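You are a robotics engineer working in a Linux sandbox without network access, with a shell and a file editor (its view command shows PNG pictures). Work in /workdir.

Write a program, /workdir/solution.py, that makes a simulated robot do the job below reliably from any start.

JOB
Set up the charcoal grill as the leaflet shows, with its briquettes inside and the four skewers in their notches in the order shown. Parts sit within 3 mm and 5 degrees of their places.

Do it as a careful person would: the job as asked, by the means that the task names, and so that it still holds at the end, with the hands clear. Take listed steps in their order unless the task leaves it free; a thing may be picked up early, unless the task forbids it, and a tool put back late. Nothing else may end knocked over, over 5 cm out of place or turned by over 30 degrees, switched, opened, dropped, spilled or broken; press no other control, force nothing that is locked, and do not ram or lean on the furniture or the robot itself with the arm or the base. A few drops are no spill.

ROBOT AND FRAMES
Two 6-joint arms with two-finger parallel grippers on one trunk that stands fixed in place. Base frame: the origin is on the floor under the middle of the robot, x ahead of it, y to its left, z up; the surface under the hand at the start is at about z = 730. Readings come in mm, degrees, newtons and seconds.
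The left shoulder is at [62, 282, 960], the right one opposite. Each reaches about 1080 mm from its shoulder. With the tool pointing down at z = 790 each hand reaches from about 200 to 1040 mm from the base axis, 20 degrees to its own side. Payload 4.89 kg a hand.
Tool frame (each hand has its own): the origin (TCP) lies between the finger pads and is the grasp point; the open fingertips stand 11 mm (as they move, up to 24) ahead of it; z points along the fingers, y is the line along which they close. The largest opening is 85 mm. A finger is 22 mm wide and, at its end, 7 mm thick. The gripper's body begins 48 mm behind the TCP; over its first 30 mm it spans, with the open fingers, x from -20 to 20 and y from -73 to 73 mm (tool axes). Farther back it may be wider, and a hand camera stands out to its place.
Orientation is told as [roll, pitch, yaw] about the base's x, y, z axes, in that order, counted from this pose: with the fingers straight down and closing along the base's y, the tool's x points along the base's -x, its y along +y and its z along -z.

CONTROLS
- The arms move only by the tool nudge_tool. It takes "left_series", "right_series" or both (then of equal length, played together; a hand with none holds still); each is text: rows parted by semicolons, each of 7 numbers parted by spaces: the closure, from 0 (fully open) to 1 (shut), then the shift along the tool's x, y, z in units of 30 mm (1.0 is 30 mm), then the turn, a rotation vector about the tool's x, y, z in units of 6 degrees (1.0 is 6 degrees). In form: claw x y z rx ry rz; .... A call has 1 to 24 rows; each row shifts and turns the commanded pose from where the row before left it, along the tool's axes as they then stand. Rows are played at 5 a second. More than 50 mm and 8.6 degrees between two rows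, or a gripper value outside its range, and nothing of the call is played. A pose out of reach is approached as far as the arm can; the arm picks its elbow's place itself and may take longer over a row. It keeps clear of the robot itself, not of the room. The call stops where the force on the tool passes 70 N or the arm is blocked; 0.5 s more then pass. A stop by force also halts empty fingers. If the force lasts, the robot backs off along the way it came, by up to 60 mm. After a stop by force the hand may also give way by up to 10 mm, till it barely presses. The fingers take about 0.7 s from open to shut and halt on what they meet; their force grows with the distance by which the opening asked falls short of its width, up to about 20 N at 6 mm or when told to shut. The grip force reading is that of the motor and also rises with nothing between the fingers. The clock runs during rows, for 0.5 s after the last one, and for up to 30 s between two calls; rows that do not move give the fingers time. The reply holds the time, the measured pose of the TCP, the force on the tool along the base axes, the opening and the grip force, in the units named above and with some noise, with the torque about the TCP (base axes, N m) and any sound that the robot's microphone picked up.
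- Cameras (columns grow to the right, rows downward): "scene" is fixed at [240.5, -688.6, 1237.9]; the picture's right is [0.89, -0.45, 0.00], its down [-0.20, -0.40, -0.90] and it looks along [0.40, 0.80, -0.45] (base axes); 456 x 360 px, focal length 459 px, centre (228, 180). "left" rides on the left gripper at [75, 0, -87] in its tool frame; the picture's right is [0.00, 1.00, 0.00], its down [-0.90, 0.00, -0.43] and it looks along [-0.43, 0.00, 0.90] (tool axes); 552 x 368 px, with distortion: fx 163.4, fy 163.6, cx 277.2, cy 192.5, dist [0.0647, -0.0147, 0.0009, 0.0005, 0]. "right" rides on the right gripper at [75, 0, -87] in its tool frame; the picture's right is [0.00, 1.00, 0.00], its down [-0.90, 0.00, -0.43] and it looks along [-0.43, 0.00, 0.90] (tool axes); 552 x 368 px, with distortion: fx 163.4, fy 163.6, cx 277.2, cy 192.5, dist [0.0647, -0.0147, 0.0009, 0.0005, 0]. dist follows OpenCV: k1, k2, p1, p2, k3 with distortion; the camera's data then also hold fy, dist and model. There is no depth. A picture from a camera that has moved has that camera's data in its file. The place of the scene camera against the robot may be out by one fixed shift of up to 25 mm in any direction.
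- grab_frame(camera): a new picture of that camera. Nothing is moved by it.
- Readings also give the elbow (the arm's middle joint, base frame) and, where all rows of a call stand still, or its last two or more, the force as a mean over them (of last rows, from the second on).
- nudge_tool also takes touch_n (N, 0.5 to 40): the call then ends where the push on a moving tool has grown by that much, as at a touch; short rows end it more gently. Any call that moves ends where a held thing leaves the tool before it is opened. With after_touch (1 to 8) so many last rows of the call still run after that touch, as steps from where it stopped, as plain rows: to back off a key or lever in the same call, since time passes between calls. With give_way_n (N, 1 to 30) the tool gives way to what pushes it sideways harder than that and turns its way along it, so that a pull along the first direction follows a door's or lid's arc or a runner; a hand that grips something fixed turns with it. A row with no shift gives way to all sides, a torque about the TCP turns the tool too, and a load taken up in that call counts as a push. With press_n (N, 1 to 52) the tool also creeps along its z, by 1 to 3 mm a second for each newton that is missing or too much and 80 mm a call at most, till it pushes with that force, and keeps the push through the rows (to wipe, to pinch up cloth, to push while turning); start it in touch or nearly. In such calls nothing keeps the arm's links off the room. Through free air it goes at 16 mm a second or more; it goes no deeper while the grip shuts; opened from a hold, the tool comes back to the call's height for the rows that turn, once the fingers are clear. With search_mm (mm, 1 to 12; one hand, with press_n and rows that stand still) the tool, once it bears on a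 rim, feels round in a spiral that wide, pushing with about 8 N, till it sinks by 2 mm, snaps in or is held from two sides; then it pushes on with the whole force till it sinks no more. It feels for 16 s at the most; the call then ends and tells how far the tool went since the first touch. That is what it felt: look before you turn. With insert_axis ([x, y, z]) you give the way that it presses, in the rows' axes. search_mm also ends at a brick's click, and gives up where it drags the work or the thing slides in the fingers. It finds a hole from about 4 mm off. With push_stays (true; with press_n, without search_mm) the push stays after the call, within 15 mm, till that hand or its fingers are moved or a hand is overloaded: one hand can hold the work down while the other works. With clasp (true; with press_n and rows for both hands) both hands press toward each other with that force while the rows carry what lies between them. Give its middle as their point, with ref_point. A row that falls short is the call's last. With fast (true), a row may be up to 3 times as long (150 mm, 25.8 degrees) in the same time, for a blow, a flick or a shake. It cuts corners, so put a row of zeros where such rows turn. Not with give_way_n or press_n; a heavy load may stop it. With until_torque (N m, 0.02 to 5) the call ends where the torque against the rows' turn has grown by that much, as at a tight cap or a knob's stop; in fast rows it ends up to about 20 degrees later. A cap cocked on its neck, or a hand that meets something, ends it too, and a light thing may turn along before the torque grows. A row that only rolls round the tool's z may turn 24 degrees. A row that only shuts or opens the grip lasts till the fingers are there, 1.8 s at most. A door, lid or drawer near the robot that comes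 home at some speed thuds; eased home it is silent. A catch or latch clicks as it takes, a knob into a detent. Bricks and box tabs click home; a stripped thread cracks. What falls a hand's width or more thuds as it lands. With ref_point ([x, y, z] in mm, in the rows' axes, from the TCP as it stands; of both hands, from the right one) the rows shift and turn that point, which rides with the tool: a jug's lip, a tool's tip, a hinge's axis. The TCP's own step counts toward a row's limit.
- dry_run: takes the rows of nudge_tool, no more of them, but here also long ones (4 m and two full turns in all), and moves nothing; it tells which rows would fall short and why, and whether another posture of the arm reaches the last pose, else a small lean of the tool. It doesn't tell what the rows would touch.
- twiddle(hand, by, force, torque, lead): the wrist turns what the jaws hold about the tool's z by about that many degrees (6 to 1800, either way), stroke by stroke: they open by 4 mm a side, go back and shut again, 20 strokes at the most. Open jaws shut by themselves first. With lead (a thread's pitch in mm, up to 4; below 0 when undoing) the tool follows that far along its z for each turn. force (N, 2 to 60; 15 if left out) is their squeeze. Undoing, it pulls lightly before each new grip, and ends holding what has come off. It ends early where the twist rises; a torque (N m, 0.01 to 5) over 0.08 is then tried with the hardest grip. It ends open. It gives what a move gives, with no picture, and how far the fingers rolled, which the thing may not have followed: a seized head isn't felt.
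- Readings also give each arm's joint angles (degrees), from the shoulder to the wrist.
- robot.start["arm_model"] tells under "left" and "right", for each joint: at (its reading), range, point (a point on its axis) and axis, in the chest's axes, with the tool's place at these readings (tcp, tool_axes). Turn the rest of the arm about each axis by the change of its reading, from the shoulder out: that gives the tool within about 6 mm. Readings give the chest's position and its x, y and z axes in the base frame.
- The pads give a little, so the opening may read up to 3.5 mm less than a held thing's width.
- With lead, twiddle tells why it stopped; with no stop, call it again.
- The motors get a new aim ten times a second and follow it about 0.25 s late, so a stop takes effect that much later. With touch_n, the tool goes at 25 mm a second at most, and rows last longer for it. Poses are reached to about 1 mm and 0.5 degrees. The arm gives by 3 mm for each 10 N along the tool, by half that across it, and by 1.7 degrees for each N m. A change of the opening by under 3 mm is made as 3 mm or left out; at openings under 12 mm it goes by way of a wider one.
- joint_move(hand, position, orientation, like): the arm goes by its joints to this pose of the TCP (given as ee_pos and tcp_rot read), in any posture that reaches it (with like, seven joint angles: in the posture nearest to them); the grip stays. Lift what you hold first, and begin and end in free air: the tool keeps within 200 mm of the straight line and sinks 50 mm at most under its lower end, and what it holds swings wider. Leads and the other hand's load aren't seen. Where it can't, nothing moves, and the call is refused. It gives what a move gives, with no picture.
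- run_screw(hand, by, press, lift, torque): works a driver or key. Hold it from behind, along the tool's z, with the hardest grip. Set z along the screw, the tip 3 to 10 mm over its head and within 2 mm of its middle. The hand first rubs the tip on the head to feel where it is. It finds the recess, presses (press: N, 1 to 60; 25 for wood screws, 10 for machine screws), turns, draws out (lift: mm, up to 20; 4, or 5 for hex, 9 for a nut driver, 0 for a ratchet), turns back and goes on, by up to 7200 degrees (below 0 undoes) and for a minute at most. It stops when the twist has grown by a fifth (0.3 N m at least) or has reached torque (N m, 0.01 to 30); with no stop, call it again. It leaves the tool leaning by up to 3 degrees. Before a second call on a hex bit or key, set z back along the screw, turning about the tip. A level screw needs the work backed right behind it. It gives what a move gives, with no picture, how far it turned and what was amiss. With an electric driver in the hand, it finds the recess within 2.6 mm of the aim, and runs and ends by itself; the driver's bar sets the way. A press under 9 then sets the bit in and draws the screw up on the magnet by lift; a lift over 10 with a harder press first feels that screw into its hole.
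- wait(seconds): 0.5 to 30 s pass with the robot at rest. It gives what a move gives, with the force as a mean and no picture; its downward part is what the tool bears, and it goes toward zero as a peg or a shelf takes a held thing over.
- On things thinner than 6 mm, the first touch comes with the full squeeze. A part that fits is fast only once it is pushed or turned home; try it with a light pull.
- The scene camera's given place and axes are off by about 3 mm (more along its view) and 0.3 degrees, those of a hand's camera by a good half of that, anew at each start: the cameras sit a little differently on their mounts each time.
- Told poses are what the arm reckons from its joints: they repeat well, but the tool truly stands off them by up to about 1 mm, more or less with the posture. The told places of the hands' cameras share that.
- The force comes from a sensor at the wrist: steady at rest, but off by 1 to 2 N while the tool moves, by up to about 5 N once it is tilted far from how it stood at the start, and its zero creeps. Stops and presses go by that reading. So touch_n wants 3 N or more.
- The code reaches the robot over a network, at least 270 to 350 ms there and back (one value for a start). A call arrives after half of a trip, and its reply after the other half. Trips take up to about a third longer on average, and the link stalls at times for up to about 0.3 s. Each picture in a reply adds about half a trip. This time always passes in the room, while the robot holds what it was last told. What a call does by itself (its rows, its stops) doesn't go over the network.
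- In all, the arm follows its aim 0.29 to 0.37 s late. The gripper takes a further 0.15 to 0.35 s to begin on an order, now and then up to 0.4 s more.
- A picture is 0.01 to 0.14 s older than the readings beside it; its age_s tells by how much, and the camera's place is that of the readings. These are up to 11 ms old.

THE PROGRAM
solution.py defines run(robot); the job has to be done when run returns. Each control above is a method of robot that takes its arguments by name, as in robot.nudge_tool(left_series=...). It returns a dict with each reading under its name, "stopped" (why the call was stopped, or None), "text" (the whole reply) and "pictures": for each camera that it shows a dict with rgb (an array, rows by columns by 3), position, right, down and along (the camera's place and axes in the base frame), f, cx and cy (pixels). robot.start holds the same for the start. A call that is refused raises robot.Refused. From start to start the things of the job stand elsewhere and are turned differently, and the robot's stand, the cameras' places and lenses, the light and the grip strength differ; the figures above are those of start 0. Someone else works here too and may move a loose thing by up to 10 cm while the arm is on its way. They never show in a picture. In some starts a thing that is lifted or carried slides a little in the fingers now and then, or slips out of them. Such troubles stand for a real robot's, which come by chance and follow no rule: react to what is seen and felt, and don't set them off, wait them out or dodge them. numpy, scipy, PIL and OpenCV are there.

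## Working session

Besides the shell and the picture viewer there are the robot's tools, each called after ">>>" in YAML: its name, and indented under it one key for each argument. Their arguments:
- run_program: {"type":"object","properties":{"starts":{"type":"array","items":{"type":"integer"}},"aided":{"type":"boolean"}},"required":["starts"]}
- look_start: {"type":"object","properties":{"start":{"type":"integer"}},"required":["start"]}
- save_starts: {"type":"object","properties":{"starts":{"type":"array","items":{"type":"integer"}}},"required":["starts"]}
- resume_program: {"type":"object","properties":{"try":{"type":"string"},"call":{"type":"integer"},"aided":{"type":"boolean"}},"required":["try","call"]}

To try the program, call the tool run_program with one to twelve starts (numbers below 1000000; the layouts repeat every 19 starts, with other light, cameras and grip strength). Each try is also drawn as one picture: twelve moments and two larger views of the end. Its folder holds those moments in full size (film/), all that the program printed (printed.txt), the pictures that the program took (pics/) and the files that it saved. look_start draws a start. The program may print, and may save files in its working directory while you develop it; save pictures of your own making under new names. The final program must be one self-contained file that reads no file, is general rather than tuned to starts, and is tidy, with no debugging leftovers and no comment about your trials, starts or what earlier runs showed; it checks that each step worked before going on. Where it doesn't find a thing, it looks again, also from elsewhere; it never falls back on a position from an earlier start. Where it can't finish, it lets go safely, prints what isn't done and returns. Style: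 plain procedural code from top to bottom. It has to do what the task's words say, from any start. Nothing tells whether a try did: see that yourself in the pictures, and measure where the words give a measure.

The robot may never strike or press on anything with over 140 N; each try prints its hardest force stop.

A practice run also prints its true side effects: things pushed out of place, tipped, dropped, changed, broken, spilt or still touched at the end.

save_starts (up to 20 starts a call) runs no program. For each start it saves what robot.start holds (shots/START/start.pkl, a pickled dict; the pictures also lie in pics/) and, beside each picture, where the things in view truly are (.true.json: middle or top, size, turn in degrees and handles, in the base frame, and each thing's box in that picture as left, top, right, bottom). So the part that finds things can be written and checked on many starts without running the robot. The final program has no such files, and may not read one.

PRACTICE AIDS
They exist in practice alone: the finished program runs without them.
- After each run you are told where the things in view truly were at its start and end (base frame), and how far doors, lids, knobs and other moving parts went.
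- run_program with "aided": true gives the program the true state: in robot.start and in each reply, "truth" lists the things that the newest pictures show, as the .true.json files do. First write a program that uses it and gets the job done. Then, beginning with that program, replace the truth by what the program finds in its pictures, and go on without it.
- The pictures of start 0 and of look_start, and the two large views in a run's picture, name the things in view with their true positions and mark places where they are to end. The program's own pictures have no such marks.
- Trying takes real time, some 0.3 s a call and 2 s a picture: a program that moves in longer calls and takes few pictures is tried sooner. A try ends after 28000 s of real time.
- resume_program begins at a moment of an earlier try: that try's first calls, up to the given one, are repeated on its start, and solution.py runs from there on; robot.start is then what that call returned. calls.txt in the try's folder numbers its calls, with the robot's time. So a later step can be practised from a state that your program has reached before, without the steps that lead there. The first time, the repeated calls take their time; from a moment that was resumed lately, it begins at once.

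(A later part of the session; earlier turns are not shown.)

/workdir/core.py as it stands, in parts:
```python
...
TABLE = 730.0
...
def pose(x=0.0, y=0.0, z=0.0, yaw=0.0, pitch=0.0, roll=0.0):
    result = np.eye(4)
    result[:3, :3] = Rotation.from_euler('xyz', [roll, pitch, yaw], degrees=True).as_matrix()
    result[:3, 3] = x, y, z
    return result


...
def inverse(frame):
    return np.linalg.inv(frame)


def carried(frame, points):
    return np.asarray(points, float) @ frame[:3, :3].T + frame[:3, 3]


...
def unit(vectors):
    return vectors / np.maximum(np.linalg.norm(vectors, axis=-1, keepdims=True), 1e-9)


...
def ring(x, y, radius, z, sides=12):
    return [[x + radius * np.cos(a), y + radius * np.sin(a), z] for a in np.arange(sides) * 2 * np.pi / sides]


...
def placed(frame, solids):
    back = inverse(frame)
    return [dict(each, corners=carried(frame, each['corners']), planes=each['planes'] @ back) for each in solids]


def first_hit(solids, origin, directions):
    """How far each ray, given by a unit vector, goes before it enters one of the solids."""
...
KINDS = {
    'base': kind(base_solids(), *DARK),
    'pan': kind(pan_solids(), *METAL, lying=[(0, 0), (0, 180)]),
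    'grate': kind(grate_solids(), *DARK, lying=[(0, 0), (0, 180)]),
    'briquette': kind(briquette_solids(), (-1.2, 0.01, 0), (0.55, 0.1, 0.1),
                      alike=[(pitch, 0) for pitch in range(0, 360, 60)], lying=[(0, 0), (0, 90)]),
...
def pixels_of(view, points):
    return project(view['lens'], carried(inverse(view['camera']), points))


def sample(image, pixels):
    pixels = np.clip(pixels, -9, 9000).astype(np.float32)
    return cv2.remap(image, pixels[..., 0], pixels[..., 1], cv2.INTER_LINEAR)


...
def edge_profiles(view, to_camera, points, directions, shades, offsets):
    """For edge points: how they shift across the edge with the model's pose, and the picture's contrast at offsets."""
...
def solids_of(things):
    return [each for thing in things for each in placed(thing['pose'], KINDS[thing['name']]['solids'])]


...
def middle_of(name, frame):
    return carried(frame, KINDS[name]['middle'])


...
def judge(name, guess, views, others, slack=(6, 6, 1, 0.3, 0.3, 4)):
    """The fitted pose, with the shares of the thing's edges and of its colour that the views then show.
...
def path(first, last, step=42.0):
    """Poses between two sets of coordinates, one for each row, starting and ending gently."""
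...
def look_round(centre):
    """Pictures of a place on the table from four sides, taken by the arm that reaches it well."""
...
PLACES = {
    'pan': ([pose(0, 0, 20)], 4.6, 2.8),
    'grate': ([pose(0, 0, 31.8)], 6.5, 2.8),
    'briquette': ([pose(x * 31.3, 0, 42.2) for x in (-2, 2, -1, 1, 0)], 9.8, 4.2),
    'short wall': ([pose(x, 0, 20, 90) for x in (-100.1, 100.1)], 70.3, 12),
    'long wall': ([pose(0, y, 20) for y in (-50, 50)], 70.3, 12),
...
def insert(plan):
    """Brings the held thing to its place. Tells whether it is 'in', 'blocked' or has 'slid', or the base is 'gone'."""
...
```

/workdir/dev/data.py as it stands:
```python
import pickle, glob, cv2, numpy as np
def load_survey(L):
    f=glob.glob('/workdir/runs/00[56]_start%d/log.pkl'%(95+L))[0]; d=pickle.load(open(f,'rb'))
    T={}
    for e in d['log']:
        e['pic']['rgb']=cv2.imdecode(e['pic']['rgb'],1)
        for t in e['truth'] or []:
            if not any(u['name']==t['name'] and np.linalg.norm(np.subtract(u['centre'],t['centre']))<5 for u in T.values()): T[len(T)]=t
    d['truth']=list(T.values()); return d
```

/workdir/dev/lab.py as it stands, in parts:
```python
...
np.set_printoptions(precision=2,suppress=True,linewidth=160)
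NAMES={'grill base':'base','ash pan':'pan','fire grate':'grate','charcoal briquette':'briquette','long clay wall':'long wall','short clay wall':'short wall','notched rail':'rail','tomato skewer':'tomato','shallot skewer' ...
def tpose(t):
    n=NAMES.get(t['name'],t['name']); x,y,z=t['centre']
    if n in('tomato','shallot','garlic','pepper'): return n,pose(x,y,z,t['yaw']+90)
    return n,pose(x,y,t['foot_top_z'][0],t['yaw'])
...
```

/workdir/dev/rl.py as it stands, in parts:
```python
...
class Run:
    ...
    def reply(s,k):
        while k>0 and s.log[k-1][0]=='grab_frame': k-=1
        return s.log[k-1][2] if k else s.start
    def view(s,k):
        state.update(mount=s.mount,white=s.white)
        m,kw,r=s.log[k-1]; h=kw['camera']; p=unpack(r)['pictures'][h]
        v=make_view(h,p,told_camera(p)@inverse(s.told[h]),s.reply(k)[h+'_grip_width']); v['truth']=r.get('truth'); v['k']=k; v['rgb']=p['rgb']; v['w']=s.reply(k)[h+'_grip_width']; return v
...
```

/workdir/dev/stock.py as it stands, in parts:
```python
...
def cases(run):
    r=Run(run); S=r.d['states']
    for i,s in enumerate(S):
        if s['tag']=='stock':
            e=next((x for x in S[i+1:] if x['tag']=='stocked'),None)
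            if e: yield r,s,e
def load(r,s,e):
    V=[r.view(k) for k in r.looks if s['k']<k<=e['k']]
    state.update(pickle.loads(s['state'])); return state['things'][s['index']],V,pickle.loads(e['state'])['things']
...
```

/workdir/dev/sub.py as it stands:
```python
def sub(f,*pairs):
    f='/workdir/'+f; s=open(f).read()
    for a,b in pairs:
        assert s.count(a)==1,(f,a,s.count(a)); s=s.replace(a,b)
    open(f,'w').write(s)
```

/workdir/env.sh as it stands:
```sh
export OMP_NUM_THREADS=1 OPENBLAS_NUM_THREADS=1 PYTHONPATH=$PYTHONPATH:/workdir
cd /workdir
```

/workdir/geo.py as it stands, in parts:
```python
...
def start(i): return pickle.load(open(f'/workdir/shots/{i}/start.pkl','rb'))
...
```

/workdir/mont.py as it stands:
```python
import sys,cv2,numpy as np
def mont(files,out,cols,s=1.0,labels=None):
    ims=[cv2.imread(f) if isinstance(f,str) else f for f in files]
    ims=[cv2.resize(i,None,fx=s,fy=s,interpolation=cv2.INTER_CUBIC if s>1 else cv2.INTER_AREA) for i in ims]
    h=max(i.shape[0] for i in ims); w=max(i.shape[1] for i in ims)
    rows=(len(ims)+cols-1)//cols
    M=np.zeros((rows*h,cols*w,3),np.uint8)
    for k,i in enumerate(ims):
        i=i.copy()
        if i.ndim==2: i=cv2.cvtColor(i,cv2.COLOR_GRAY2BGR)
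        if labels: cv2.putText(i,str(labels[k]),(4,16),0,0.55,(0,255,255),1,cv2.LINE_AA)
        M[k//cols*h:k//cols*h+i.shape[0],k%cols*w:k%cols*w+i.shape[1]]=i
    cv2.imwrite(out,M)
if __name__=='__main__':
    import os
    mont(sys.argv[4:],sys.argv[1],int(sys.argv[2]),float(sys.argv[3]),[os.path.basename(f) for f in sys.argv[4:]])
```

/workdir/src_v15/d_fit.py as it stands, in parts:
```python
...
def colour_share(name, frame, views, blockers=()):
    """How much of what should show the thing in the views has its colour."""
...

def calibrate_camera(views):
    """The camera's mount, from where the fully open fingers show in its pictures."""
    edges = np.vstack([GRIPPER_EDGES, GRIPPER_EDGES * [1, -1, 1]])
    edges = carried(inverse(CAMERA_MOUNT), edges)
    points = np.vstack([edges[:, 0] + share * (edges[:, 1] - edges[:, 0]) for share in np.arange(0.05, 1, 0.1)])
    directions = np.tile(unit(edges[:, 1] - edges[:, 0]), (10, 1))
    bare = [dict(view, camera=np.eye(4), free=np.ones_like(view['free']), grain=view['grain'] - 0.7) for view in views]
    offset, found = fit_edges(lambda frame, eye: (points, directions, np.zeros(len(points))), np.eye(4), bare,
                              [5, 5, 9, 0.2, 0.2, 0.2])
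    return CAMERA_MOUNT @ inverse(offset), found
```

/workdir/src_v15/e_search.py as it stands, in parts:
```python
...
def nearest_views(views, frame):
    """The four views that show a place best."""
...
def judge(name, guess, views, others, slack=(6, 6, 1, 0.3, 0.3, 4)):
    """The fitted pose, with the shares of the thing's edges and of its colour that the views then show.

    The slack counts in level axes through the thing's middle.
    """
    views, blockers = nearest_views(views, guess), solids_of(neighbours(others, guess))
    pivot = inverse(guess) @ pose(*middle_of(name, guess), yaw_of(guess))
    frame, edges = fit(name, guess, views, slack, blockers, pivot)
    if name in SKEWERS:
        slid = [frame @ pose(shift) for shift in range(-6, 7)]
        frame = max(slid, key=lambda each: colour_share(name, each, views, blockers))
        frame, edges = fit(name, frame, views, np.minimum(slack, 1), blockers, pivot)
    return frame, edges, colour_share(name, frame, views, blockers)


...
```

View /workdir/tmp/m.png

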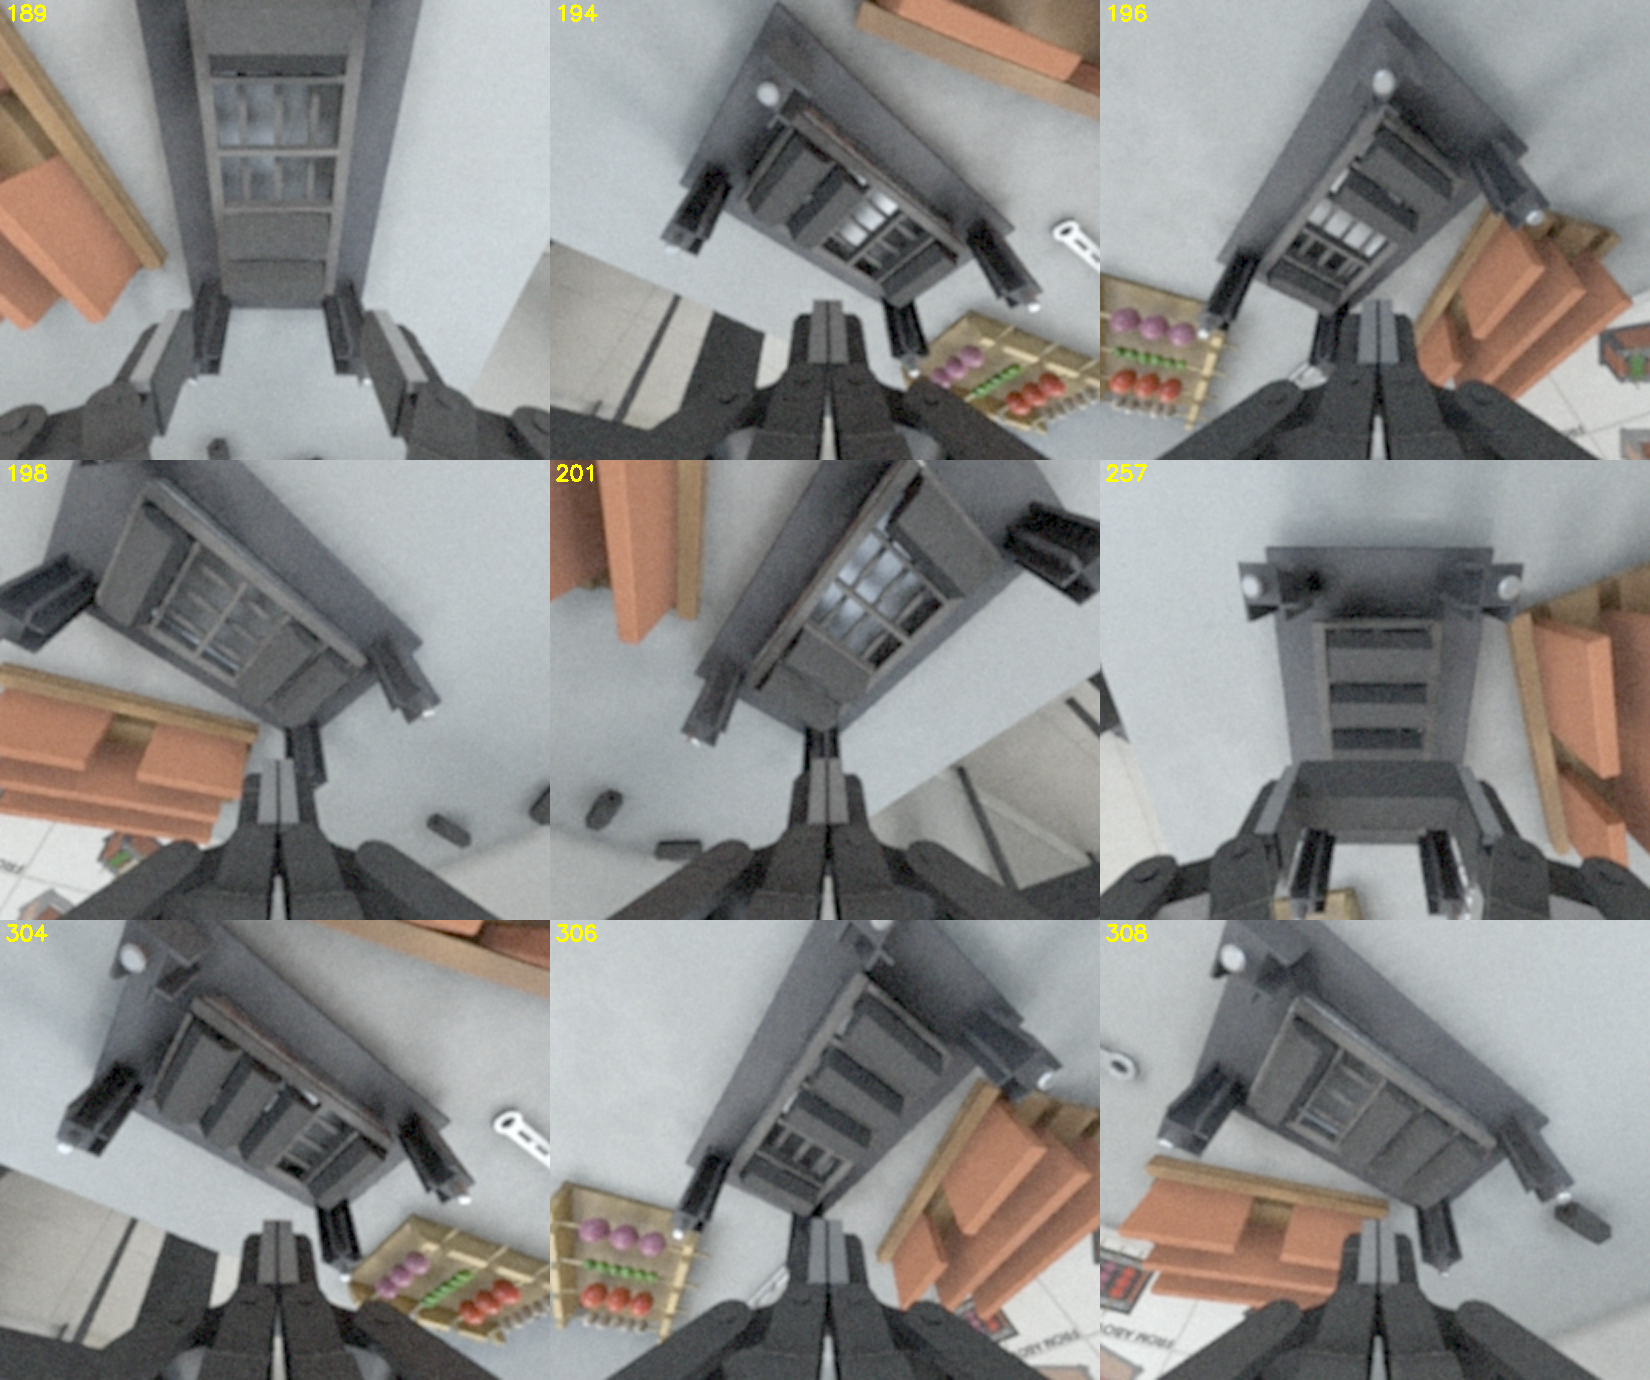

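```bash
cd /workdir && cat dev/rl.py dev/restock.py dev/hardheld.py; ls runs/*/log.pkl | cut -d/ -f2 | cut -c1-3 | uniq -c | tr '\n' ' '; df -h /workdir | tail -1
```

```text
"""Run-log access: views by call number (1-based as in log.txt), with truth."""
from dev.lab import *
import pickle
def unpack(r):
    r=dict(r); r['pictures']={k:dict(p,rgb=cv2.imdecode(p['rgb'],1)) for k,p in r['pictures'].items()}; return r
class Run:
    def __init__(s,name):
        s.dir=glob.glob('/workdir/runs/%s'%name)[0]; d=pickle.load(open(s.dir+'/log.pkl','rb')); s.log=d['log']; s.start=unpack(d['start']); s.d=d
        state.update(reply=s.start,mount={h:CAMERA_MOUNT for h in SIDE},white={})
        s.told={h:inverse(read_pose(h))@told_camera(s.start['pictures'][h]) for h in SIDE}
        s.looks=[k+1 for k,e in enumerate(s.log) if e[0]=='grab_frame']
        s.mount=dict(state['mount']); s.white={}
        for h in SIDE:
            k=[k for k in s.looks if s.log[k-1][1]['camera']==h][0]
            state['reply']=s.start; V=[make_view(h,s.start['pictures'][h],read_pose(h),85),s.view(k)]
            s.mount[h],_=calibrate_camera(V); s.white[h]=np.mean([v['table'][1:] for v in V],0)
        state.update(mount=s.mount,white=s.white)
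    def reply(s,k):
        while k>0 and s.log[k-1][0]=='grab_frame': k-=1
        return s.log[k-1][2] if k else s.start
    def view(s,k):
        state.update(mount=s.mount,white=s.white)
        m,kw,r=s.log[k-1]; h=kw['camera']; p=unpack(r)['pictures'][h]
        v=make_view(h,p,told_camera(p)@inverse(s.told[h]),s.reply(k)[h+'_grip_width']); v['truth']=r.get('truth'); v['k']=k; v['rgb']=p['rgb']; v['w']=s.reply(k)[h+'_grip_width']; return v
def bright(v,g=0.6,s=1):
    im=(255*(v['rgb'][...,::-1]/255.)**g).astype(np.uint8)
    return cv2.resize(im,None,fx=s,fy=s,interpolation=cv2.INTER_CUBIC) if s!=1 else im
def tr(v,name,near=None):
    T=[tpose(t)[1] for t in v['truth'] if NAMES.get(t['name'])==name]
    return min(T,key=lambda p:np.linalg.norm(p[:3,3]-(v['where'] if near is None else near)[:3,3]))
"""Repeats the first round of a logged take_stock with the current code. Arguments: RUN:K (K = call at which it ended)."""
from dev.stock import *
import dev.lab as L
def terr(v,x):
    T=[t for t in v['truth'] or [] if NAMES.get(t['name'])==x['name']]
    if not T: return '?'
    c=middle_of(x['name'],x['pose']); t=min(T,key=lambda t:np.linalg.norm(t['centre']-c)); return '%.1f mm tilt %d/%.0f'%(np.linalg.norm(t['centre']-c),t['tilt'],tilt_of(x['pose']))
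class Stop(Exception): pass
def restock(r,s,e):
    t,V,after=load(r,s,e); rounds=[V[:4]]; before=[x['pose'].copy() for x in state['things']]
    def lr(c):
        if not rounds: raise Stop
        return rounds.pop()
    L.look_round=lr; t0=time.time(); more=''
    try: take_stock(t)
    except Stop: more='MORE'
    print(os.path.basename(r.dir),e['k'],more,'%.0fs'%(time.time()-t0),'; '.join('%s %s%s'%(x['name'],terr(V[3],x),' placed'*(x['place'] is not None)) for x,b in zip(state['things'],before) if x['name'] in PLACES and (x is t or difference(b,x['pose'])>3)),flush=True)
    return t,V
if __name__=='__main__':
    for a in sys.argv[1:]:
        if ':' in a: run,k=a.split(':'); restock(*find_case(run,int(k)))
        else:
            for r,s,e in cases(os.path.basename(a)):
                if 'wall' in pickle.loads(s['state'])['things'][s['index']]['name']: restock(r,s,e)
"""In-hand fits of briquettes and walls with several slacks, with the truth."""
from dev.rl import *
out=[]
SL={'wide':(5,.3,4,.3,4,.3),'mid':(2,.3,4,.3,1.5,.3),'tight':(1,.3,4,.3,.5,.3)}
for d in sys.argv[2:]:
    run=os.path.basename(d)
    try: R=Run(run)
    except Exception as e: continue
    last=None
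    for h in R.d['held']:
        n=h['name']
        if n not in HARD_TO_SEE: continue
        v=R.view(h['k']); first=h['taken'] is not last; last=h['taken']
        T=[t for t in v['truth'] or [] if NAMES.get(t['name'])==n]
        if not T: continue
        f=v['where']@h['taken']; c=middle_of(n,f); t=min(T,key=lambda t:np.linalg.norm(t['centre']-c))
        own=[dict(v,camera=v['mount'])]; down=-v['where'][2,:3]
        r=dict(run=run,k=h['k'],name=n,first=first,taken=h['taken'],err=t['centre']-c,w=v['w'],tilt=tilt_of(f))
        r['near']=fit(n,h['taken'],own,(0.5,.2,.4,.2,.3,.2),pivot=h['pinch'])
        for key,s in SL.items(): r[key]=max((fit(n,pose(*dd*down)@h['taken'],own,s,pivot=h['pinch']) for dd in (0,7,15,23)),key=lambda x:x[1])
        r['down']=down; out.append(r)
pickle.dump(out,open(sys.argv[1],'wb')); print(len(out))
     10 005       9 006       1 007       8 008      12 009       6 015       3 016       3 017      12 018      12 019       1 020      12 021      12 022      12 023       4 026      12 027      12 028       1 030 /dev/vda        252G   13G   69G  16% /
```

```bash
cd /workdir && . ./env.sh && cat dev/lab.py | head -40; cat > dev/slots.py <<'E'
"""Features of filled and empty briquette slots in the logged views."""
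from dev.rl import *
out=[]
def stripes(frame,view,blockers):
    to_camera=inverse(view['camera'])@frame; eye=inverse(to_camera)[:3,3]
    pts=np.array([[x,y,11.7+z] for x,z,_ in ring(0,0,12,0,18) for y in range(-22,23,2)],float)
    rays=unit(pts-eye); own=first_hit(KINDS['briquette']['solids'],eye,rays); d=np.linalg.norm(pts-eye,axis=1)
    ok=(own>d-4)&(first_hit(placed(inverse(frame),blockers),eye,rays)>d-2)
    ok&=sample(view['free'],pixels_of(view,carried(frame,pts))[None])[0]>0.9
    if ok.sum()<10: return np.zeros(0)
    dirs=unit(np.cross(rays[ok],[0,1,0]))
    return edge_profiles(view,to_camera,pts[ok],dirs,np.zeros(ok.sum()),np.zeros(1))[1][:,0]
rng=np.random.default_rng(0)
for d in sys.argv[2:]:
    run=os.path.basename(d)
    try: R=Run(run)
    except Exception as e: continue
    heldk={h['k'] for h in R.d['held']}
    for k in R.looks:
        T=R.log[k-1][2].get('truth')
        if not T or k in heldk: continue
        by=lambda n:[t for t in T if NAMES.get(t['name'])==n]
        if not by('base') or not by('grate') or abs(by('grate')[0]['centre'][2]-772)>2: continue
        b=tpose(by('base')[0])[1]
        if sum(abs(t['centre'][2]-785)<3 for t in by('long wall'))>1: continue
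        p=R.log[k-1][2]['pictures'][R.log[k-1][1]['camera']]
        if np.linalg.norm(np.array(p['position'])[:2]-b[:2,3])>190: continue
        v=R.view(k)
        if np.linalg.norm(v['where'][:2,3]-b[:2,3])>110 or v['where'][2,3]<860: continue
        b=b@pose(*rng.normal(0,0.5,3))
        things=[dict(name='base',pose=b),dict(name='pan',pose=b@PLACES['pan'][0][0]),dict(name='grate',pose=b@PLACES['grate'][0][0])]
        things+=[dict(name=n,pose=tpose(t)[1]) for n in ('short wall','long wall') for t in by(n) if abs(t['centre'][2]-785)<3]
        C=np.array([t['centre'] for t in by('briquette')]).reshape(-1,3)
        seats=[b@pl for pl in PLACES['briquette'][0]]
        dist=[np.linalg.norm(C-middle_of('briquette',s),axis=1).min() if len(C) else 99 for s in seats]
        if any(np.linalg.norm(c[:2]-b[:2,3])<90 and min(np.linalg.norm(c-middle_of('briquette',s)) for s in seats)>5 for c in C): continue
        for i,s in enumerate(seats):
            others=things+[dict(name='briquette',pose=x) for j,x in enumerate(seats) if j!=i and dist[j]<5]
            f,e,c=judge('briquette',s,[v],others,(2,2,0.7,0.3,0.3,2))
            out.append(dict(run=run,k=k,slot=i,full=dist[i]<5,edges=e,colour=c,st=np.float16(stripes(s,v,solids_of(others))),w=v['w'],off=np.linalg.norm(v['where'][:2,3]-s[:2,3]),grain=v['grain']))
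    print(run,len(out),flush=True)
pickle.dump(out,open(sys.argv[1],'wb'))
E
(time python -m dev.slots tmp/sl1.pkl runs/028_* runs/030_* runs/023_* runs/026_* | tail -1) 2>&1 | grep -v '^$\|user\|sys' & (time python -m dev.slots tmp/sl2.pkl runs/027_* runs/022_* runs/021_* | tail -1) 2>&1 | grep -v '^$\|user\|sys'; wait
```

```text
import sys, glob, time, os
sys.path[:0]=['/workdir','/workdir/dev']
from data import *
from mont import mont
for f in sorted(glob.glob('/workdir/src/[a-y]_*.py')): exec(compile(open(f).read(),f,'exec'))
np.set_printoptions(precision=2,suppress=True,linewidth=160)
NAMES={'grill base':'base','ash pan':'pan','fire grate':'grate','charcoal briquette':'briquette','long clay wall':'long wall','short clay wall':'short wall','notched rail':'rail','tomato skewer':'tomato','shallot skewer':'shallot','garlic skewer':'garlic','chilli skewer':'pepper'}
def tpose(t):
    n=NAMES.get(t['name'],t['name']); x,y,z=t['centre']
    if n in('tomato','shallot','garlic','pepper'): return n,pose(x,y,z,t['yaw']+90)
    return n,pose(x,y,t['foot_top_z'][0],t['yaw'])
def overlay(view,items,scale=2,g=0.7,crop=True,mask=False):
    im=cv2.resize((255*(np.clip(view['image'],0,255)[...,::-1]/255.)**g).astype(np.uint8),None,fx=scale,fy=scale,interpolation=cv2.INTER_CUBIC); Q=[]
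    for k,(n,f) in enumerate(items):
        tc=inverse(view['camera'])@f; P,_,_=visible_edges(KINDS[n]['solids'] if isinstance(n,str) else n,inverse(tc)[:3,3],0.012/scale*2)
        q=np.round((project(view['lens'],carried(tc,P))+.5)*scale-.5).astype(int); ok=(q[:,0]>=0)&(q[:,0]<im.shape[1])&(q[:,1]>=0)&(q[:,1]<im.shape[0])
        im[q[ok,1],q[ok,0]]=[(0,255,0),(255,0,255),(0,255,255),(255,255,0)][k%4]; Q.append(q[ok])
    if mask:
        m=cv2.resize(view['free'],im.shape[1::-1])>0.5; im[m^cv2.erode(m.astype(np.uint8),np.ones((3,3))).astype(bool)]=(0,0,255)
    if crop and Q and len(np.vstack(Q)):
        Q=np.vstack(Q); lo=np.maximum(Q.min(0)-20,0); hi=Q.max(0)+20; im=im[lo[1]:hi[1],lo[0]:hi[0]]
    return im
def survey_views(L,calib=True):
    d=load_survey(L); state.update(mount={h:CAMERA_MOUNT for h in SIDE},white={}); info={}
    mk=lambda e:dict(make_view(e['hand'],e['pic'],e['H'],85),tag=e['tag'])
    for h in SIDE:
        V=[mk(e) for e in d['log'] if e['hand']==h]
        state['white'][h]=np.median([v['table'][1:] for v in V],0)
        if calib: state['mount'][h],info[h]=calibrate_camera(V[1:])
    d['views']=[mk(e) for e in d['log']]; d['info']=info; return d
026_start611 1350
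real	0m52.313s
021_start411 1520
real	0m58.392s
```

```bash
cd /workdir && . ./env.sh && cat > tmp/an2.py <<'E'
import pickle,numpy as np,sys
D=sum((pickle.load(open(f,'rb')) for f in sys.argv[1:]),[])
D=[d for d in D if len(d['st'])>20]
np.set_printoptions(precision=2,suppress=True,linewidth=170)
q=[0,1,5,25,50,75,95,99,100]
for lab,sel in (('look_round',lambda d:d['w']<5),('confirm near',lambda d:d['w']>=5 and d['off']<25),('other',lambda d:d['w']>=5 and d['off']>=25)):
    print(lab)
    for fn,f in (('edges',lambda d:d['edges']),('colour',lambda d:d['colour']),('>0.7',lambda d:(d['st']>0.7).mean()),('>1',lambda d:(d['st']>1).mean()),('>1.5',lambda d:(d['st']>1.5).mean()),('mean',lambda d:np.float32(d['st']).mean()),('med',lambda d:np.median(np.float32(d['st'])))):
        for full in (True,False):
            x=[f(d) for d in D if sel(d) and d['full']==full]
            if x: print('  %-7s'%fn,'full ' if full else 'empty',len(x),np.percentile(x,q))
E
python tmp/an2.py tmp/sl1.pkl tmp/sl2.pkl
```

```text
look_round
  edges   full  374 [0.   0.18 0.46 0.66 0.79 0.86 0.95 0.98 1.  ]
  edges   empty 167 [0.05 0.27 0.5  0.6  0.68 0.75 0.87 0.93 0.96]
  colour  full  374 [0.   0.03 0.28 0.72 0.85 0.93 0.98 0.99 0.99]
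  colour  empty 167 [0.   0.22 0.37 0.47 0.68 0.82 0.91 0.94 0.96]
  >0.7    full  374 [0.   0.   0.   0.03 0.06 0.11 0.28 0.43 0.57]
  >0.7    empty 167 [0.   0.24 0.43 0.54 0.62 0.71 0.79 0.83 0.87]
  >1      full  374 [0.   0.   0.   0.   0.02 0.06 0.2  0.36 0.41]
  >1      empty 167 [0.   0.16 0.32 0.43 0.51 0.61 0.7  0.76 0.79]
  >1.5    full  374 [0.   0.   0.   0.   0.   0.02 0.14 0.3  0.35]
  >1.5    empty 167 [0.   0.09 0.2  0.31 0.4  0.51 0.6  0.64 0.71]
  mean    full  374 [0.12 0.17 0.19 0.24 0.29 0.35 0.9  1.96 2.93]
  mean    empty 167 [0.13 0.6  1.02 1.53 2.01 2.94 4.09 5.   5.36]
  med     full  374 [0.1  0.12 0.13 0.17 0.2  0.24 0.36 0.5  0.8 ]
  med     empty 167 [0.12 0.31 0.59 0.77 1.03 1.55 2.15 2.95 3.39]
confirm near
  edges   full  332 [0.48 0.51 0.58 0.69 0.81 0.89 0.95 0.98 1.  ]
  edges   empty 70 [0.59 0.6  0.62 0.78 0.91 0.97 0.98 1.   1.  ]
  colour  full  332 [0.3  0.56 0.68 0.83 0.9  0.94 0.97 0.99 0.99]
  colour  empty 70 [0.26 0.3  0.39 0.65 0.77 0.82 0.89 0.9  0.91]
  >0.7    full  332 [0.   0.   0.   0.   0.01 0.04 0.08 0.12 0.39]
  >0.7    empty 70 [0.23 0.25 0.26 0.34 0.39 0.53 0.67 0.71 0.75]
  >1      full  332 [0.   0.   0.   0.   0.   0.02 0.05 0.1  0.29]
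  >1      empty 70 [0.14 0.14 0.16 0.23 0.3  0.43 0.59 0.63 0.65]
  >1.5    full  332 [0.   0.   0.   0.   0.   0.01 0.03 0.06 0.23]
  >1.5    empty 70 [0.08 0.09 0.09 0.15 0.19 0.32 0.51 0.53 0.55]
  mean    full  332 [0.11 0.12 0.13 0.17 0.2  0.24 0.31 0.39 2.08]
  mean    empty 70 [0.6  0.6  0.63 0.84 0.98 1.6  2.78 3.1  3.2 ]
  med     full  332 [0.09 0.09 0.1  0.12 0.15 0.18 0.23 0.28 0.44]
  med     empty 70 [0.32 0.32 0.34 0.42 0.49 0.76 1.55 1.78 1.9 ]
other
  edges   full  1228 [0.21 0.29 0.53 0.72 0.81 0.88 0.95 0.98 1.  ]
  edges   empty 684 [0.23 0.51 0.6  0.71 0.81 0.9  0.97 0.99 1.  ]
  colour  full  1228 [0.17 0.39 0.55 0.73 0.89 0.95 0.99 0.99 1.  ]
  colour  empty 684 [0.19 0.23 0.33 0.55 0.72 0.81 0.9  0.94 0.99]
  >0.7    full  1228 [0.   0.   0.   0.01 0.03 0.07 0.18 0.29 0.55]
  >0.7    empty 684 [0.04 0.23 0.29 0.38 0.47 0.58 0.71 0.79 0.87]
  >1      full  1228 [0.   0.   0.   0.   0.01 0.03 0.11 0.21 0.49]
  >1      empty 684 [0.   0.13 0.19 0.27 0.36 0.47 0.61 0.68 0.78]
  >1.5    full  1228 [0.   0.   0.   0.   0.   0.01 0.05 0.15 0.43]
  >1.5    empty 684 [0.   0.05 0.11 0.17 0.24 0.34 0.52 0.59 0.68]
  mean    full  1228 [0.1  0.12 0.14 0.19 0.24 0.31 0.44 0.78 3.73]
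  mean    empty 684 [0.28 0.51 0.72 0.97 1.25 1.91 4.   5.88 7.11]
  med     full  1228 [0.09 0.1  0.11 0.15 0.18 0.22 0.28 0.33 0.9 ]
  med     empty 684 [0.21 0.28 0.37 0.49 0.65 0.91 1.61 2.11 3.39]
```

```bash
cd /workdir && . ./env.sh && cat > tmp/an3.py <<'E'
import pickle,numpy as np,sys,collections
D=sum((pickle.load(open(f,'rb')) for f in sys.argv[1:]),[])
np.set_printoptions(precision=2,suppress=True,linewidth=170)
q=[0,1,5,25,50,75,95,99,100]
G=collections.defaultdict(list); last={}
for d in D:
    if d['w']<5:
        key=(d['run'],d['slot']); 
        if key not in last or d['k']-last[key][1]>4: last[key]=[d['k'],d['k']]
        last[key][1]=d['k']; G[key+(last[key][0],)].append(d)
G={k:g for k,g in G.items() if len(g)>=3}
for t in (0.7,1,1.5):
  for full in (True,False):
    x=[(np.concatenate([d['st'] for d in g])>t).mean() for g in G.values() if g[0]['full']==full]; print(t,full,len(x),np.percentile(x,q))
for k,g in G.items():
    s=(np.concatenate([d['st'] for d in g])>0.7).mean()
    if (s>0.17)==g[0]['full'] and (g[0]['full'] or s<0.4): print(k,[d['full'] for d in g],'%.2f'%s,np.array([(d['st']>0.7).mean() for d in g]),[len(d['st']) for d in g])
print([(d['run'],d['k'],d['slot'],round(float((d['st']>0.7).mean()),2),round(d['edges'],2)) for d in D if d['w']>=5 and d['off']<25 and len(d['st'])>20 and ((d['st']>0.7).mean()>0.1)==d['full']])
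E
python tmp/an3.py tmp/sl1.pkl tmp/sl2.pkl
```

```text
0.7 True 68 [0.03 0.03 0.03 0.06 0.07 0.09 0.25 0.34 0.35]
0.7 False 42 [0.52 0.52 0.54 0.59 0.62 0.65 0.7  0.73 0.75]
1 True 68 [0.01 0.01 0.01 0.02 0.03 0.05 0.18 0.23 0.27]
1 False 42 [0.39 0.4  0.44 0.48 0.52 0.55 0.61 0.65 0.66]
1.5 True 68 [0.   0.   0.   0.01 0.02 0.03 0.13 0.14 0.14]
1.5 False 42 [0.25 0.27 0.33 0.37 0.42 0.44 0.5  0.52 0.53]
('021_start402', 0, 410) [np.True_, np.True_, np.True_, np.True_] 0.33 [0.3  0.57 0.3  0.31] [207, 68, 220, 207]
('021_start402', 1, 410) [np.True_, np.True_, np.True_, np.True_] 0.21 [0.23 0.21 0.26 0.18] [230, 207, 87, 207]
('021_start402', 2, 410) [np.True_, np.True_, np.True_, np.True_] 0.23 [0.21 0.27 0.26 0.19] [207, 158, 207, 207]
('021_start402', 3, 410) [np.True_, np.True_, np.True_, np.True_] 0.23 [0.2  0.24 0.31 0.17] [207, 207, 135, 184]
('021_start402', 4, 410) [np.True_, np.True_, np.True_, np.True_] 0.25 [0.28 0.25 0.28 0.21] [207, 207, 207, 207]
('021_start403', 0, 264) [np.True_, np.True_, np.True_] 0.35 [0.4 nan 0.3] [207, 0, 163]
('021_start405', 1, 405) [np.True_, np.True_, np.True_, np.True_] 0.23 [0.02 0.42 0.43 0.13] [207, 91, 230, 207]
('021_start405', 3, 405) [np.True_, np.True_, np.True_, np.True_] 0.26 [0.08 0.44 0.43 0.09] [207, 207, 207, 207]
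('021_start405', 4, 405) [np.True_, np.True_, np.True_, np.True_] 0.22 [0.03 0.32 0.44 0.07] [207, 207, 207, 207]
('021_start406', 1, 268) [np.True_, np.True_, np.True_] 0.25 [0.41 0.04 0.14] [161, 48, 161]
[('028_start713', 215, 3, 0.12, np.float64(0.75)), ('028_start719', 119, 3, 0.1, np.float64(0.87)), ('021_start400', 270, 2, 0.14, np.float64(0.73)), ('021_start402', 419, 4, 0.36, np.float64(0.52)), ('021_start402', 421, 4, 0.39, np.float64(0.64)), ('021_start403', 166, 2, 0.11, np.float64(0.86))]/workdir/tmp/an3.py:17: RuntimeWarning: Mean of empty slice.
  if (s>0.17)==g[0]['full'] and (g[0]['full'] or s<0.4): print(k,[d['full'] for d in g],'%.2f'%s,np.array([(d['st']>0.7).mean() for d in g]),[len(d['st']) for d in g])
numpy/_core/_methods.py:144: RuntimeWarning: invalid value encountered in scalar divide
  ret = ret.dtype.type(ret / rcount)
```

```bash
cd /workdir && . ./env.sh && python - <<'E'
import sys
sys.path.insert(0,'dev')
from sub import sub
sub('src/d_fit.py',
("""def calibrate_camera(views):""",
'''def mottling(frame, views, blockers):
    """On how much of a briquette's plain back the views show edges across it, as the bars of a bare grate do."""
    points = np.array([[x, y, 11.7 + z] for x, z, _ in ring(0, 0, 12, 0, 18) for y in range(-22, 23, 2)])
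    solids, contrasts = [*KINDS['briquette']['solids'], *placed(inverse(frame), blockers)], []
    for view in views:
        to_camera = inverse(view['camera']) @ frame
        eye = inverse(to_camera)[:3, 3]
        rays = unit(points - eye)
        shown = first_hit(solids, eye, rays) > np.linalg.norm(points - eye, axis=1) - 3
        shown &= sample(view['free'], pixels_of(view, carried(frame, [points])))[0] > 0.9
        across = unit(np.cross(rays, [0, 1, 0]))
        contrasts.extend(edge_profiles(view, to_camera, points, across, np.zeros(len(points)), np.zeros(1))[1][shown])
    return np.mean(np.greater(contrasts, 0.7)) if contrasts else 0.0


def calibrate_camera(views):'''))
sub('src/e_search.py',
("""    return frame, edges, colour_share(name, frame, views, blockers)
""","""    if name == 'briquette':
        edges -= 2 * max(mottling(frame, views, blockers) - 0.12, 0)
    return frame, edges, colour_share(name, frame, views, blockers)
"""))
E
cat > dev/loose.py <<'E'
"""Mottling of loose briquettes, in the survey, from above and in look_round."""
from dev.rl import *
import collections
out=collections.defaultdict(list)
for d in sys.argv[1:]:
    run=os.path.basename(d); R=Run(run); heldk={h['k'] for h in R.d['held']}
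    S=[R.view(k) for k in R.looks[2:14]]
    T0=[t for t in R.start['truth'] if NAMES.get(t['name'])=='briquette']
    for t in T0:
        f=tpose(t)[1]; out['survey'].append(mottling(f,nearest_views(S,f),[]))
    for k in R.looks[14:]:
        T=R.log[k-1][2].get('truth')
        if not T or k in heldk: continue
        p=R.log[k-1][2]['pictures'][R.log[k-1][1]['camera']]
        B=[t for t in T if NAMES.get(t['name'])=='briquette' and abs(t['centre'][2]-742)<1.5 and np.linalg.norm(np.array(p['position'])[:2]-t['centre'][:2])<200]
        if not B: continue
        v=R.view(k)
        for t in B:
            off=np.linalg.norm(v['where'][:2,3]-t['centre'][:2]); f=tpose(t)[1]
            if off<25 and v['w']>5: out['above' if v['where'][2,3]>840 else 'close'].append(mottling(f,[v],[]))
            elif v['w']<5 and off<130: out['round'].append(mottling(f,[v],[]))
for k,x in out.items(): print(k,len(x),np.percentile(x,[0,5,25,50,75,95,99,100]))
E
python -m dev.loose runs/028_* & python -m dev.loose runs/023_* ; wait
```

```text
survey 60 [0.09 0.11 0.14 0.18 0.21 0.29 0.33 0.35]
above 88 [0.   0.   0.01 0.03 0.04 0.08 0.09 0.12]
close 87 [0.   0.   0.   0.01 0.02 0.05 0.06 0.1 ]
round 35 [0.   0.01 0.04 0.08 0.14 0.19 0.26 0.29]
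survey 60 [0.08 0.1  0.15 0.19 0.24 0.29 0.3  0.3 ]
above 77 [0.   0.   0.01 0.02 0.04 0.06 0.1  0.1 ]
close 74 [0.   0.   0.01 0.01 0.03 0.05 0.07 0.07]
round 38 [0.   0.01 0.05 0.07 0.11 0.16 0.21 0.23]
```

```bash
cd /workdir && . ./env.sh && python - <<'E'
import sys
sys.path.insert(0,'dev')
from sub import sub
sub('src/e_search.py',
("""    if name == 'briquette':
""","""    if name == 'briquette' and middle_of(name, frame)[2] > TABLE + 40:
"""))
E
cat > dev/slots2.py <<'E'
"""judge at filled and empty places of all kinds, in the logged views (look_round groups and single views)."""
from dev.rl import *
import dev.lab as L
out=[]; rng=np.random.default_rng(0)
ORDER=['pan','grate','briquette','short wall','long wall','rail','tomato','shallot']
def mott(frame,views,blockers,half):
    points = np.array([[x, y, 11.7 + z] for x, z, _ in ring(0, 0, 12, 0, 18) for y in range(-half, half+1, 2)])
    solids, contrasts = [*KINDS['briquette']['solids'], *placed(inverse(frame), blockers)], []
    for view in views:
        to_camera = inverse(view['camera']) @ frame
        eye = inverse(to_camera)[:3, 3]
        rays = unit(points - eye)
        shown = first_hit(solids, eye, rays) > np.linalg.norm(points - eye, axis=1) - 3
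        shown &= sample(view['free'], pixels_of(view, carried(frame, [points])))[0] > 0.9
        contrasts.extend(edge_profiles(view, to_camera, points, unit(np.cross(rays, [0, 1, 0])), np.zeros(len(points)), np.zeros(1))[1][shown])
    return np.mean(np.greater(contrasts, 0.7)) if contrasts else 0.0
L.mottling=lambda *a:0
for d in sys.argv[2:]:
    run=os.path.basename(d)
    try: R=Run(run)
    except Exception as e: continue
    heldk={h['k'] for h in R.d['held']}; groups=[]
    for k in R.looks[14:]:
        if k in heldk: continue
        h=R.log[k-1][1]['camera']; w=R.reply(k)[h+'_grip_width']
        if w<5 and groups and groups[-1][0] and len(groups[-1][1])<4 and k-groups[-1][1][-1]<5: groups[-1][1].append(k)
        else: groups.append((w<5,[k]))
    for rnd,ks in groups:
        if rnd and len(ks)<4: continue
        T=R.log[ks[-1]-1][2].get('truth')
        if not T: continue
        by=lambda n:[t for t in T if NAMES.get(t['name'])==n]
        if not by('base'): continue
        b=tpose(by('base')[0])[1]
        if b[1,0]<0: b=b@pose(yaw=180)
        p=R.log[ks[-1]-1][2]['pictures'][R.log[ks[-1]-1][1]['camera']]
        if np.linalg.norm(np.array(p['position'])[:2]-b[:2,3])>(380 if rnd else 190): continue
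        V=[R.view(k) for k in ks]; centre=np.mean([v['where'][:2,3] for v in V],0)
        if not rnd and V[0]['where'][2,3]<860: continue
        b=b@pose(*rng.normal(0,0.5,3))
        things=[dict(name='base',pose=b)]; cases=[]; odd=False; stage=True
        for n in ORDER:
            C=np.array([t['centre'] for t in by(n)]).reshape(-1,3); seats=[b@pl for pl in PLACES[n][0]]
            fulls=[bool(len(C)) and np.linalg.norm(C-middle_of(n,s),axis=1).min()<5 for s in seats]
            odd|=any(np.all(np.abs(carried(inverse(b),c)[:2])<[125,75]) and min(np.linalg.norm(c-middle_of(n,s)) for s in seats)>5 for c in C)
            for s,f in zip(seats,fulls):
                t=dict(name=n,pose=s)
                if f: things.append(t)
                if stage: cases.append((t,f))
            stage&=all(fulls)
        if odd: continue
        last=cases[-1][0]['name']; keep={last,ORDER[max(ORDER.index(last)-1,0)]}
        if last in('short wall','long wall'): keep.add('briquette')
        for t,f in cases:
            off=np.linalg.norm(centre-t['pose'][:2,3])
            if t['name'] not in keep or off>(200 if rnd else 70): continue
            others=[x for x in things if x is not t]
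            fr,e,c=judge(t['name'],t['pose'],V,others,(2,2,0.7,0.3,0.3,2))
            out.append(dict(run=run,k=ks[-1],name=t['name'],full=f,edges=e,colour=c,rnd=rnd,off=off,last=last,m=[mott(fr,V,solids_of(others),hf) for hf in (22,18)] if t['name']=='briquette' else None))
    print(run,len(out),flush=True)
pickle.dump(out,open(sys.argv[1],'wb'))
E
(time python -m dev.slots2 tmp/sl1.pkl runs/028_* runs/030_* runs/023_* runs/026_* runs/018_*| tail -1) 2>&1 | grep -v '^$\|user\|sys' & (time python -m dev.slots2 tmp/sl2.pkl runs/027_* runs/022_* runs/021_* runs/019_* | tail -1) 2>&1 | grep -v '^$\|user\|sys'; wait
cat > tmp/an4.py <<'E'
import pickle,numpy as np,sys
D=sum((pickle.load(open(f,'rb')) for f in sys.argv[1:]),[])
np.set_printoptions(precision=2,suppress=True,linewidth=170)
q=[0,2,10,50,90,98,100]
for n in ['pan','grate','briquette','short wall','long wall','rail','tomato','shallot']:
  for rnd in (True,False):
    for full in (True,False):
        S=[d for d in D if d['name']==n and d['rnd']==rnd and d['full']==full and (rnd or d['off']<30 or 'wall' in n)]
        if S: print('%-10s'%n,'round' if rnd else 'one  ','full ' if full else 'empty','%4d'%len(S),np.percentile([d['edges'] for d in S],q),np.percentile([d['colour'] for d in S],q[1:-1:2]))
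for lo,hi in ((0,70),(70,130),(130,200)):
  for full in (True,False):
    S=[d for d in D if d['name']=='briquette' and d['rnd'] and d['full']==full and lo<=d['off']<hi]
    for i in (0,1):
        if S: print(lo,hi,full,i,len(S),np.percentile([d['m'][i] for d in S],q))
for full in (True,False):
    S=[d for d in D if d['name']=='briquette' and not d['rnd'] and d['full']==full and d['off']<25]
    for i in (0,1): print('one',full,i,len(S),np.percentile([d['m'][i] for d in S],q))
E
python tmp/an4.py tmp/sl1.pkl tmp/sl2.pkl
```

```text
018_start311 2267
real	3m19.595s
019_start323 2314
real	3m57.466s
pan        round full     9 [0.5  0.5  0.52 0.55 0.61 0.64 0.65] [0.64 0.99 1.  ]
pan        round empty   59 [0.1  0.1  0.12 0.24 0.32 0.36 0.39] [0.67 0.91 0.97]
pan        one   full    71 [0.6  0.61 0.66 0.76 0.85 0.9  0.95] [0.93 1.   1.  ]
pan        one   empty   24 [0.25 0.27 0.33 0.4  0.52 0.59 0.62] [0.81 0.93 0.97]
grate      round full    36 [0.47 0.58 0.68 0.78 0.85 0.86 0.86] [0.53 0.79 0.89]
grate      round empty    9 [0.26 0.26 0.28 0.33 0.34 0.35 0.35] [0.17 0.25 0.3 ]
grate      one   full   137 [0.56 0.7  0.78 0.86 0.91 0.92 0.94] [0.7  0.84 0.94]
grate      one   empty   71 [0.27 0.3  0.33 0.36 0.39 0.42 0.42] [0.19 0.32 0.46]
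briquette  round full   294 [0.35 0.51 0.61 0.75 0.87 0.91 0.96] [0.52 0.81 0.93]
briquette  round empty  129 [0.39 0.4  0.46 0.61 0.71 0.76 0.78] [0.35 0.58 0.81]
briquette  one   full   496 [0.35 0.54 0.61 0.81 0.94 0.98 1.  ] [0.52 0.9  0.98]
briquette  one   empty  155 [0.49 0.56 0.66 0.86 0.98 1.   1.  ] [0.26 0.78 0.92]
short wall round full    38 [0.67 0.69 0.76 0.88 0.97 0.99 1.  ] [0.57 0.83 0.91]
short wall round empty   43 [0.19 0.24 0.3  0.39 0.47 0.56 0.6 ] [0. 0. 0.]
short wall one   full   154 [0.69 0.81 0.9  0.98 1.   1.   1.  ] [0.61 0.92 0.98]
short wall one   empty   28 [0.37 0.38 0.4  0.48 0.62 0.64 0.64] [0. 0. 0.]
long wall  round full    70 [0.   0.64 0.76 0.93 0.98 0.99 1.  ] [0.43 0.78 0.88]
long wall  round empty   43 [0.19 0.26 0.31 0.37 0.45 0.56 0.58] [0.   0.01 0.07]
long wall  one   full   215 [0.   0.   0.   0.98 1.   1.   1.  ] [0.   0.85 0.96]
long wall  one   empty   40 [0.24 0.25 0.38 0.51 0.62 0.67 0.71] [0. 0. 0.]
rail       round full    24 [0.61 0.63 0.67 0.78 0.82 0.83 0.84] [0.84 0.9  0.92]
rail       round empty   57 [0.24 0.26 0.3  0.36 0.4  0.42 0.44] [0.14 0.25 0.53]
rail       one   full    88 [0.43 0.72 0.76 0.83 0.86 0.88 0.89] [0.87 0.99 1.  ]
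rail       one   empty   47 [0.34 0.35 0.36 0.42 0.48 0.51 0.52] [0.14 0.2  0.33]
tomato     round full    76 [0.71 0.72 0.75 0.84 0.92 0.94 0.94] [0.39 0.53 0.59]
tomato     round empty    7 [0.2  0.2  0.2  0.22 0.25 0.26 0.26] [0.01 0.01 0.02]
tomato     one   full    40 [0.59 0.73 0.8  0.86 0.91 0.94 0.96] [0.5  0.59 0.65]
shallot    round full    78 [0.71 0.72 0.76 0.87 0.91 0.93 0.94] [0.55 0.6  0.64]
shallot    round empty   20 [0.1  0.12 0.16 0.23 0.31 0.31 0.31] [0. 0. 0.]
shallot    one   full    42 [0.51 0.6  0.78 0.87 0.91 0.93 0.98] [0.61 0.68 0.74]
0 70 True 0 65 [0.01 0.01 0.02 0.05 0.08 0.09 0.11]
0 70 True 1 65 [0.01 0.01 0.02 0.04 0.07 0.08 0.09]
0 70 False 0 42 [0.47 0.52 0.56 0.63 0.68 0.75 0.78]
0 70 False 1 42 [0.44 0.49 0.54 0.61 0.67 0.73 0.76]
70 130 True 0 90 [0.02 0.03 0.04 0.09 0.13 0.15 0.23]
70 130 True 1 90 [0.01 0.02 0.03 0.07 0.11 0.14 0.21]
70 130 False 0 41 [0.49 0.51 0.56 0.63 0.75 0.84 0.86]
70 130 False 1 41 [0.48 0.49 0.54 0.63 0.75 0.83 0.85]
130 200 True 0 139 [0.04 0.05 0.09 0.16 0.26 0.47 0.61]
130 200 True 1 139 [0.02 0.03 0.08 0.13 0.24 0.49 0.59]
130 200 False 0 46 [0.31 0.49 0.59 0.69 0.77 0.81 0.83]
130 200 False 1 46 [0.31 0.47 0.59 0.68 0.77 0.8  0.82]
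one True 0 445 [0.   0.   0.   0.02 0.07 0.24 0.92]
one True 1 445 [0.   0.   0.   0.02 0.08 0.25 0.91]
one False 0 96 [0.22 0.24 0.27 0.41 0.69 0.76 0.78]
one False 1 96 [0.22 0.23 0.27 0.42 0.7  0.76 0.78]
```

```bash
cd /workdir && . ./env.sh && python - <<'E'
import glob,re,collections,numpy as np
low=collections.defaultdict(list); allc=collections.defaultdict(list)
for f in glob.glob('runs/02[1-8]_*/log.txt'):
    for l in open(f):
        m=re.match(r'\[(\d+) \d+s\]\s+judge(\d) (.*?) d \[(.*?)\] (\d\.\d\d) (\d\.\d\d) ?(ERR \[(.*?)\])?',l)
        if not m: continue
        n,e,c=m[3],float(m[5]),float(m[6]); err=np.linalg.norm([float(x) for x in m[8].split()]) if m[8] else None
        if e>0.55:
            if err is None or err<4: allc[n].append(c)
            if c<0.15: low[n].append((f[5:17],int(m[1]),m[2],e,c,None if err is None else round(float(err),1)))
for n,c in allc.items(): print(n,len(c),np.percentile(c,[0,0.5,2,10,50]).round(2),'low:',len(low[n]),'true low:',[x for x in low[n] if x[5] is None or x[5]<4][:8])
E
```

```text
pan 220 [0.93 0.94 0.95 0.98 1.  ] low: 0 true low: []
grate 296 [0.69 0.7  0.75 0.8  0.85] low: 0 true low: []
briquette 1849 [0.39 0.53 0.57 0.73 0.94] low: 0 true low: []
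short wall 863 [0.27 0.36 0.53 0.64 0.86] low: 3 true low: []
long wall 974 [0.27 0.37 0.43 0.68 0.88] low: 6 true low: []
rail 418 [0.74 0.79 0.81 0.9  0.99] low: 0 true low: []
tomato 277 [0.4  0.43 0.43 0.51 0.59] low: 0 true low: []
shallot 328 [0.45 0.5  0.52 0.57 0.63] low: 0 true low: []
tray 55 [0.42 0.44 0.49 0.62 0.73] low: 0 true low: []
garlic 324 [0.31 0.37 0.4  0.46 0.62] low: 0 true low: []
pepper 399 [0.13 0.15 0.2  0.27 0.55] low: 2 true low: [('023_start500', 355, '4', 0.69, 0.13, None), ('023_start500', 366, '4', 0.69, 0.13, None)]
rack 247 [0.42 0.56 0.6  0.67 0.75] low: 0 true low: []
```

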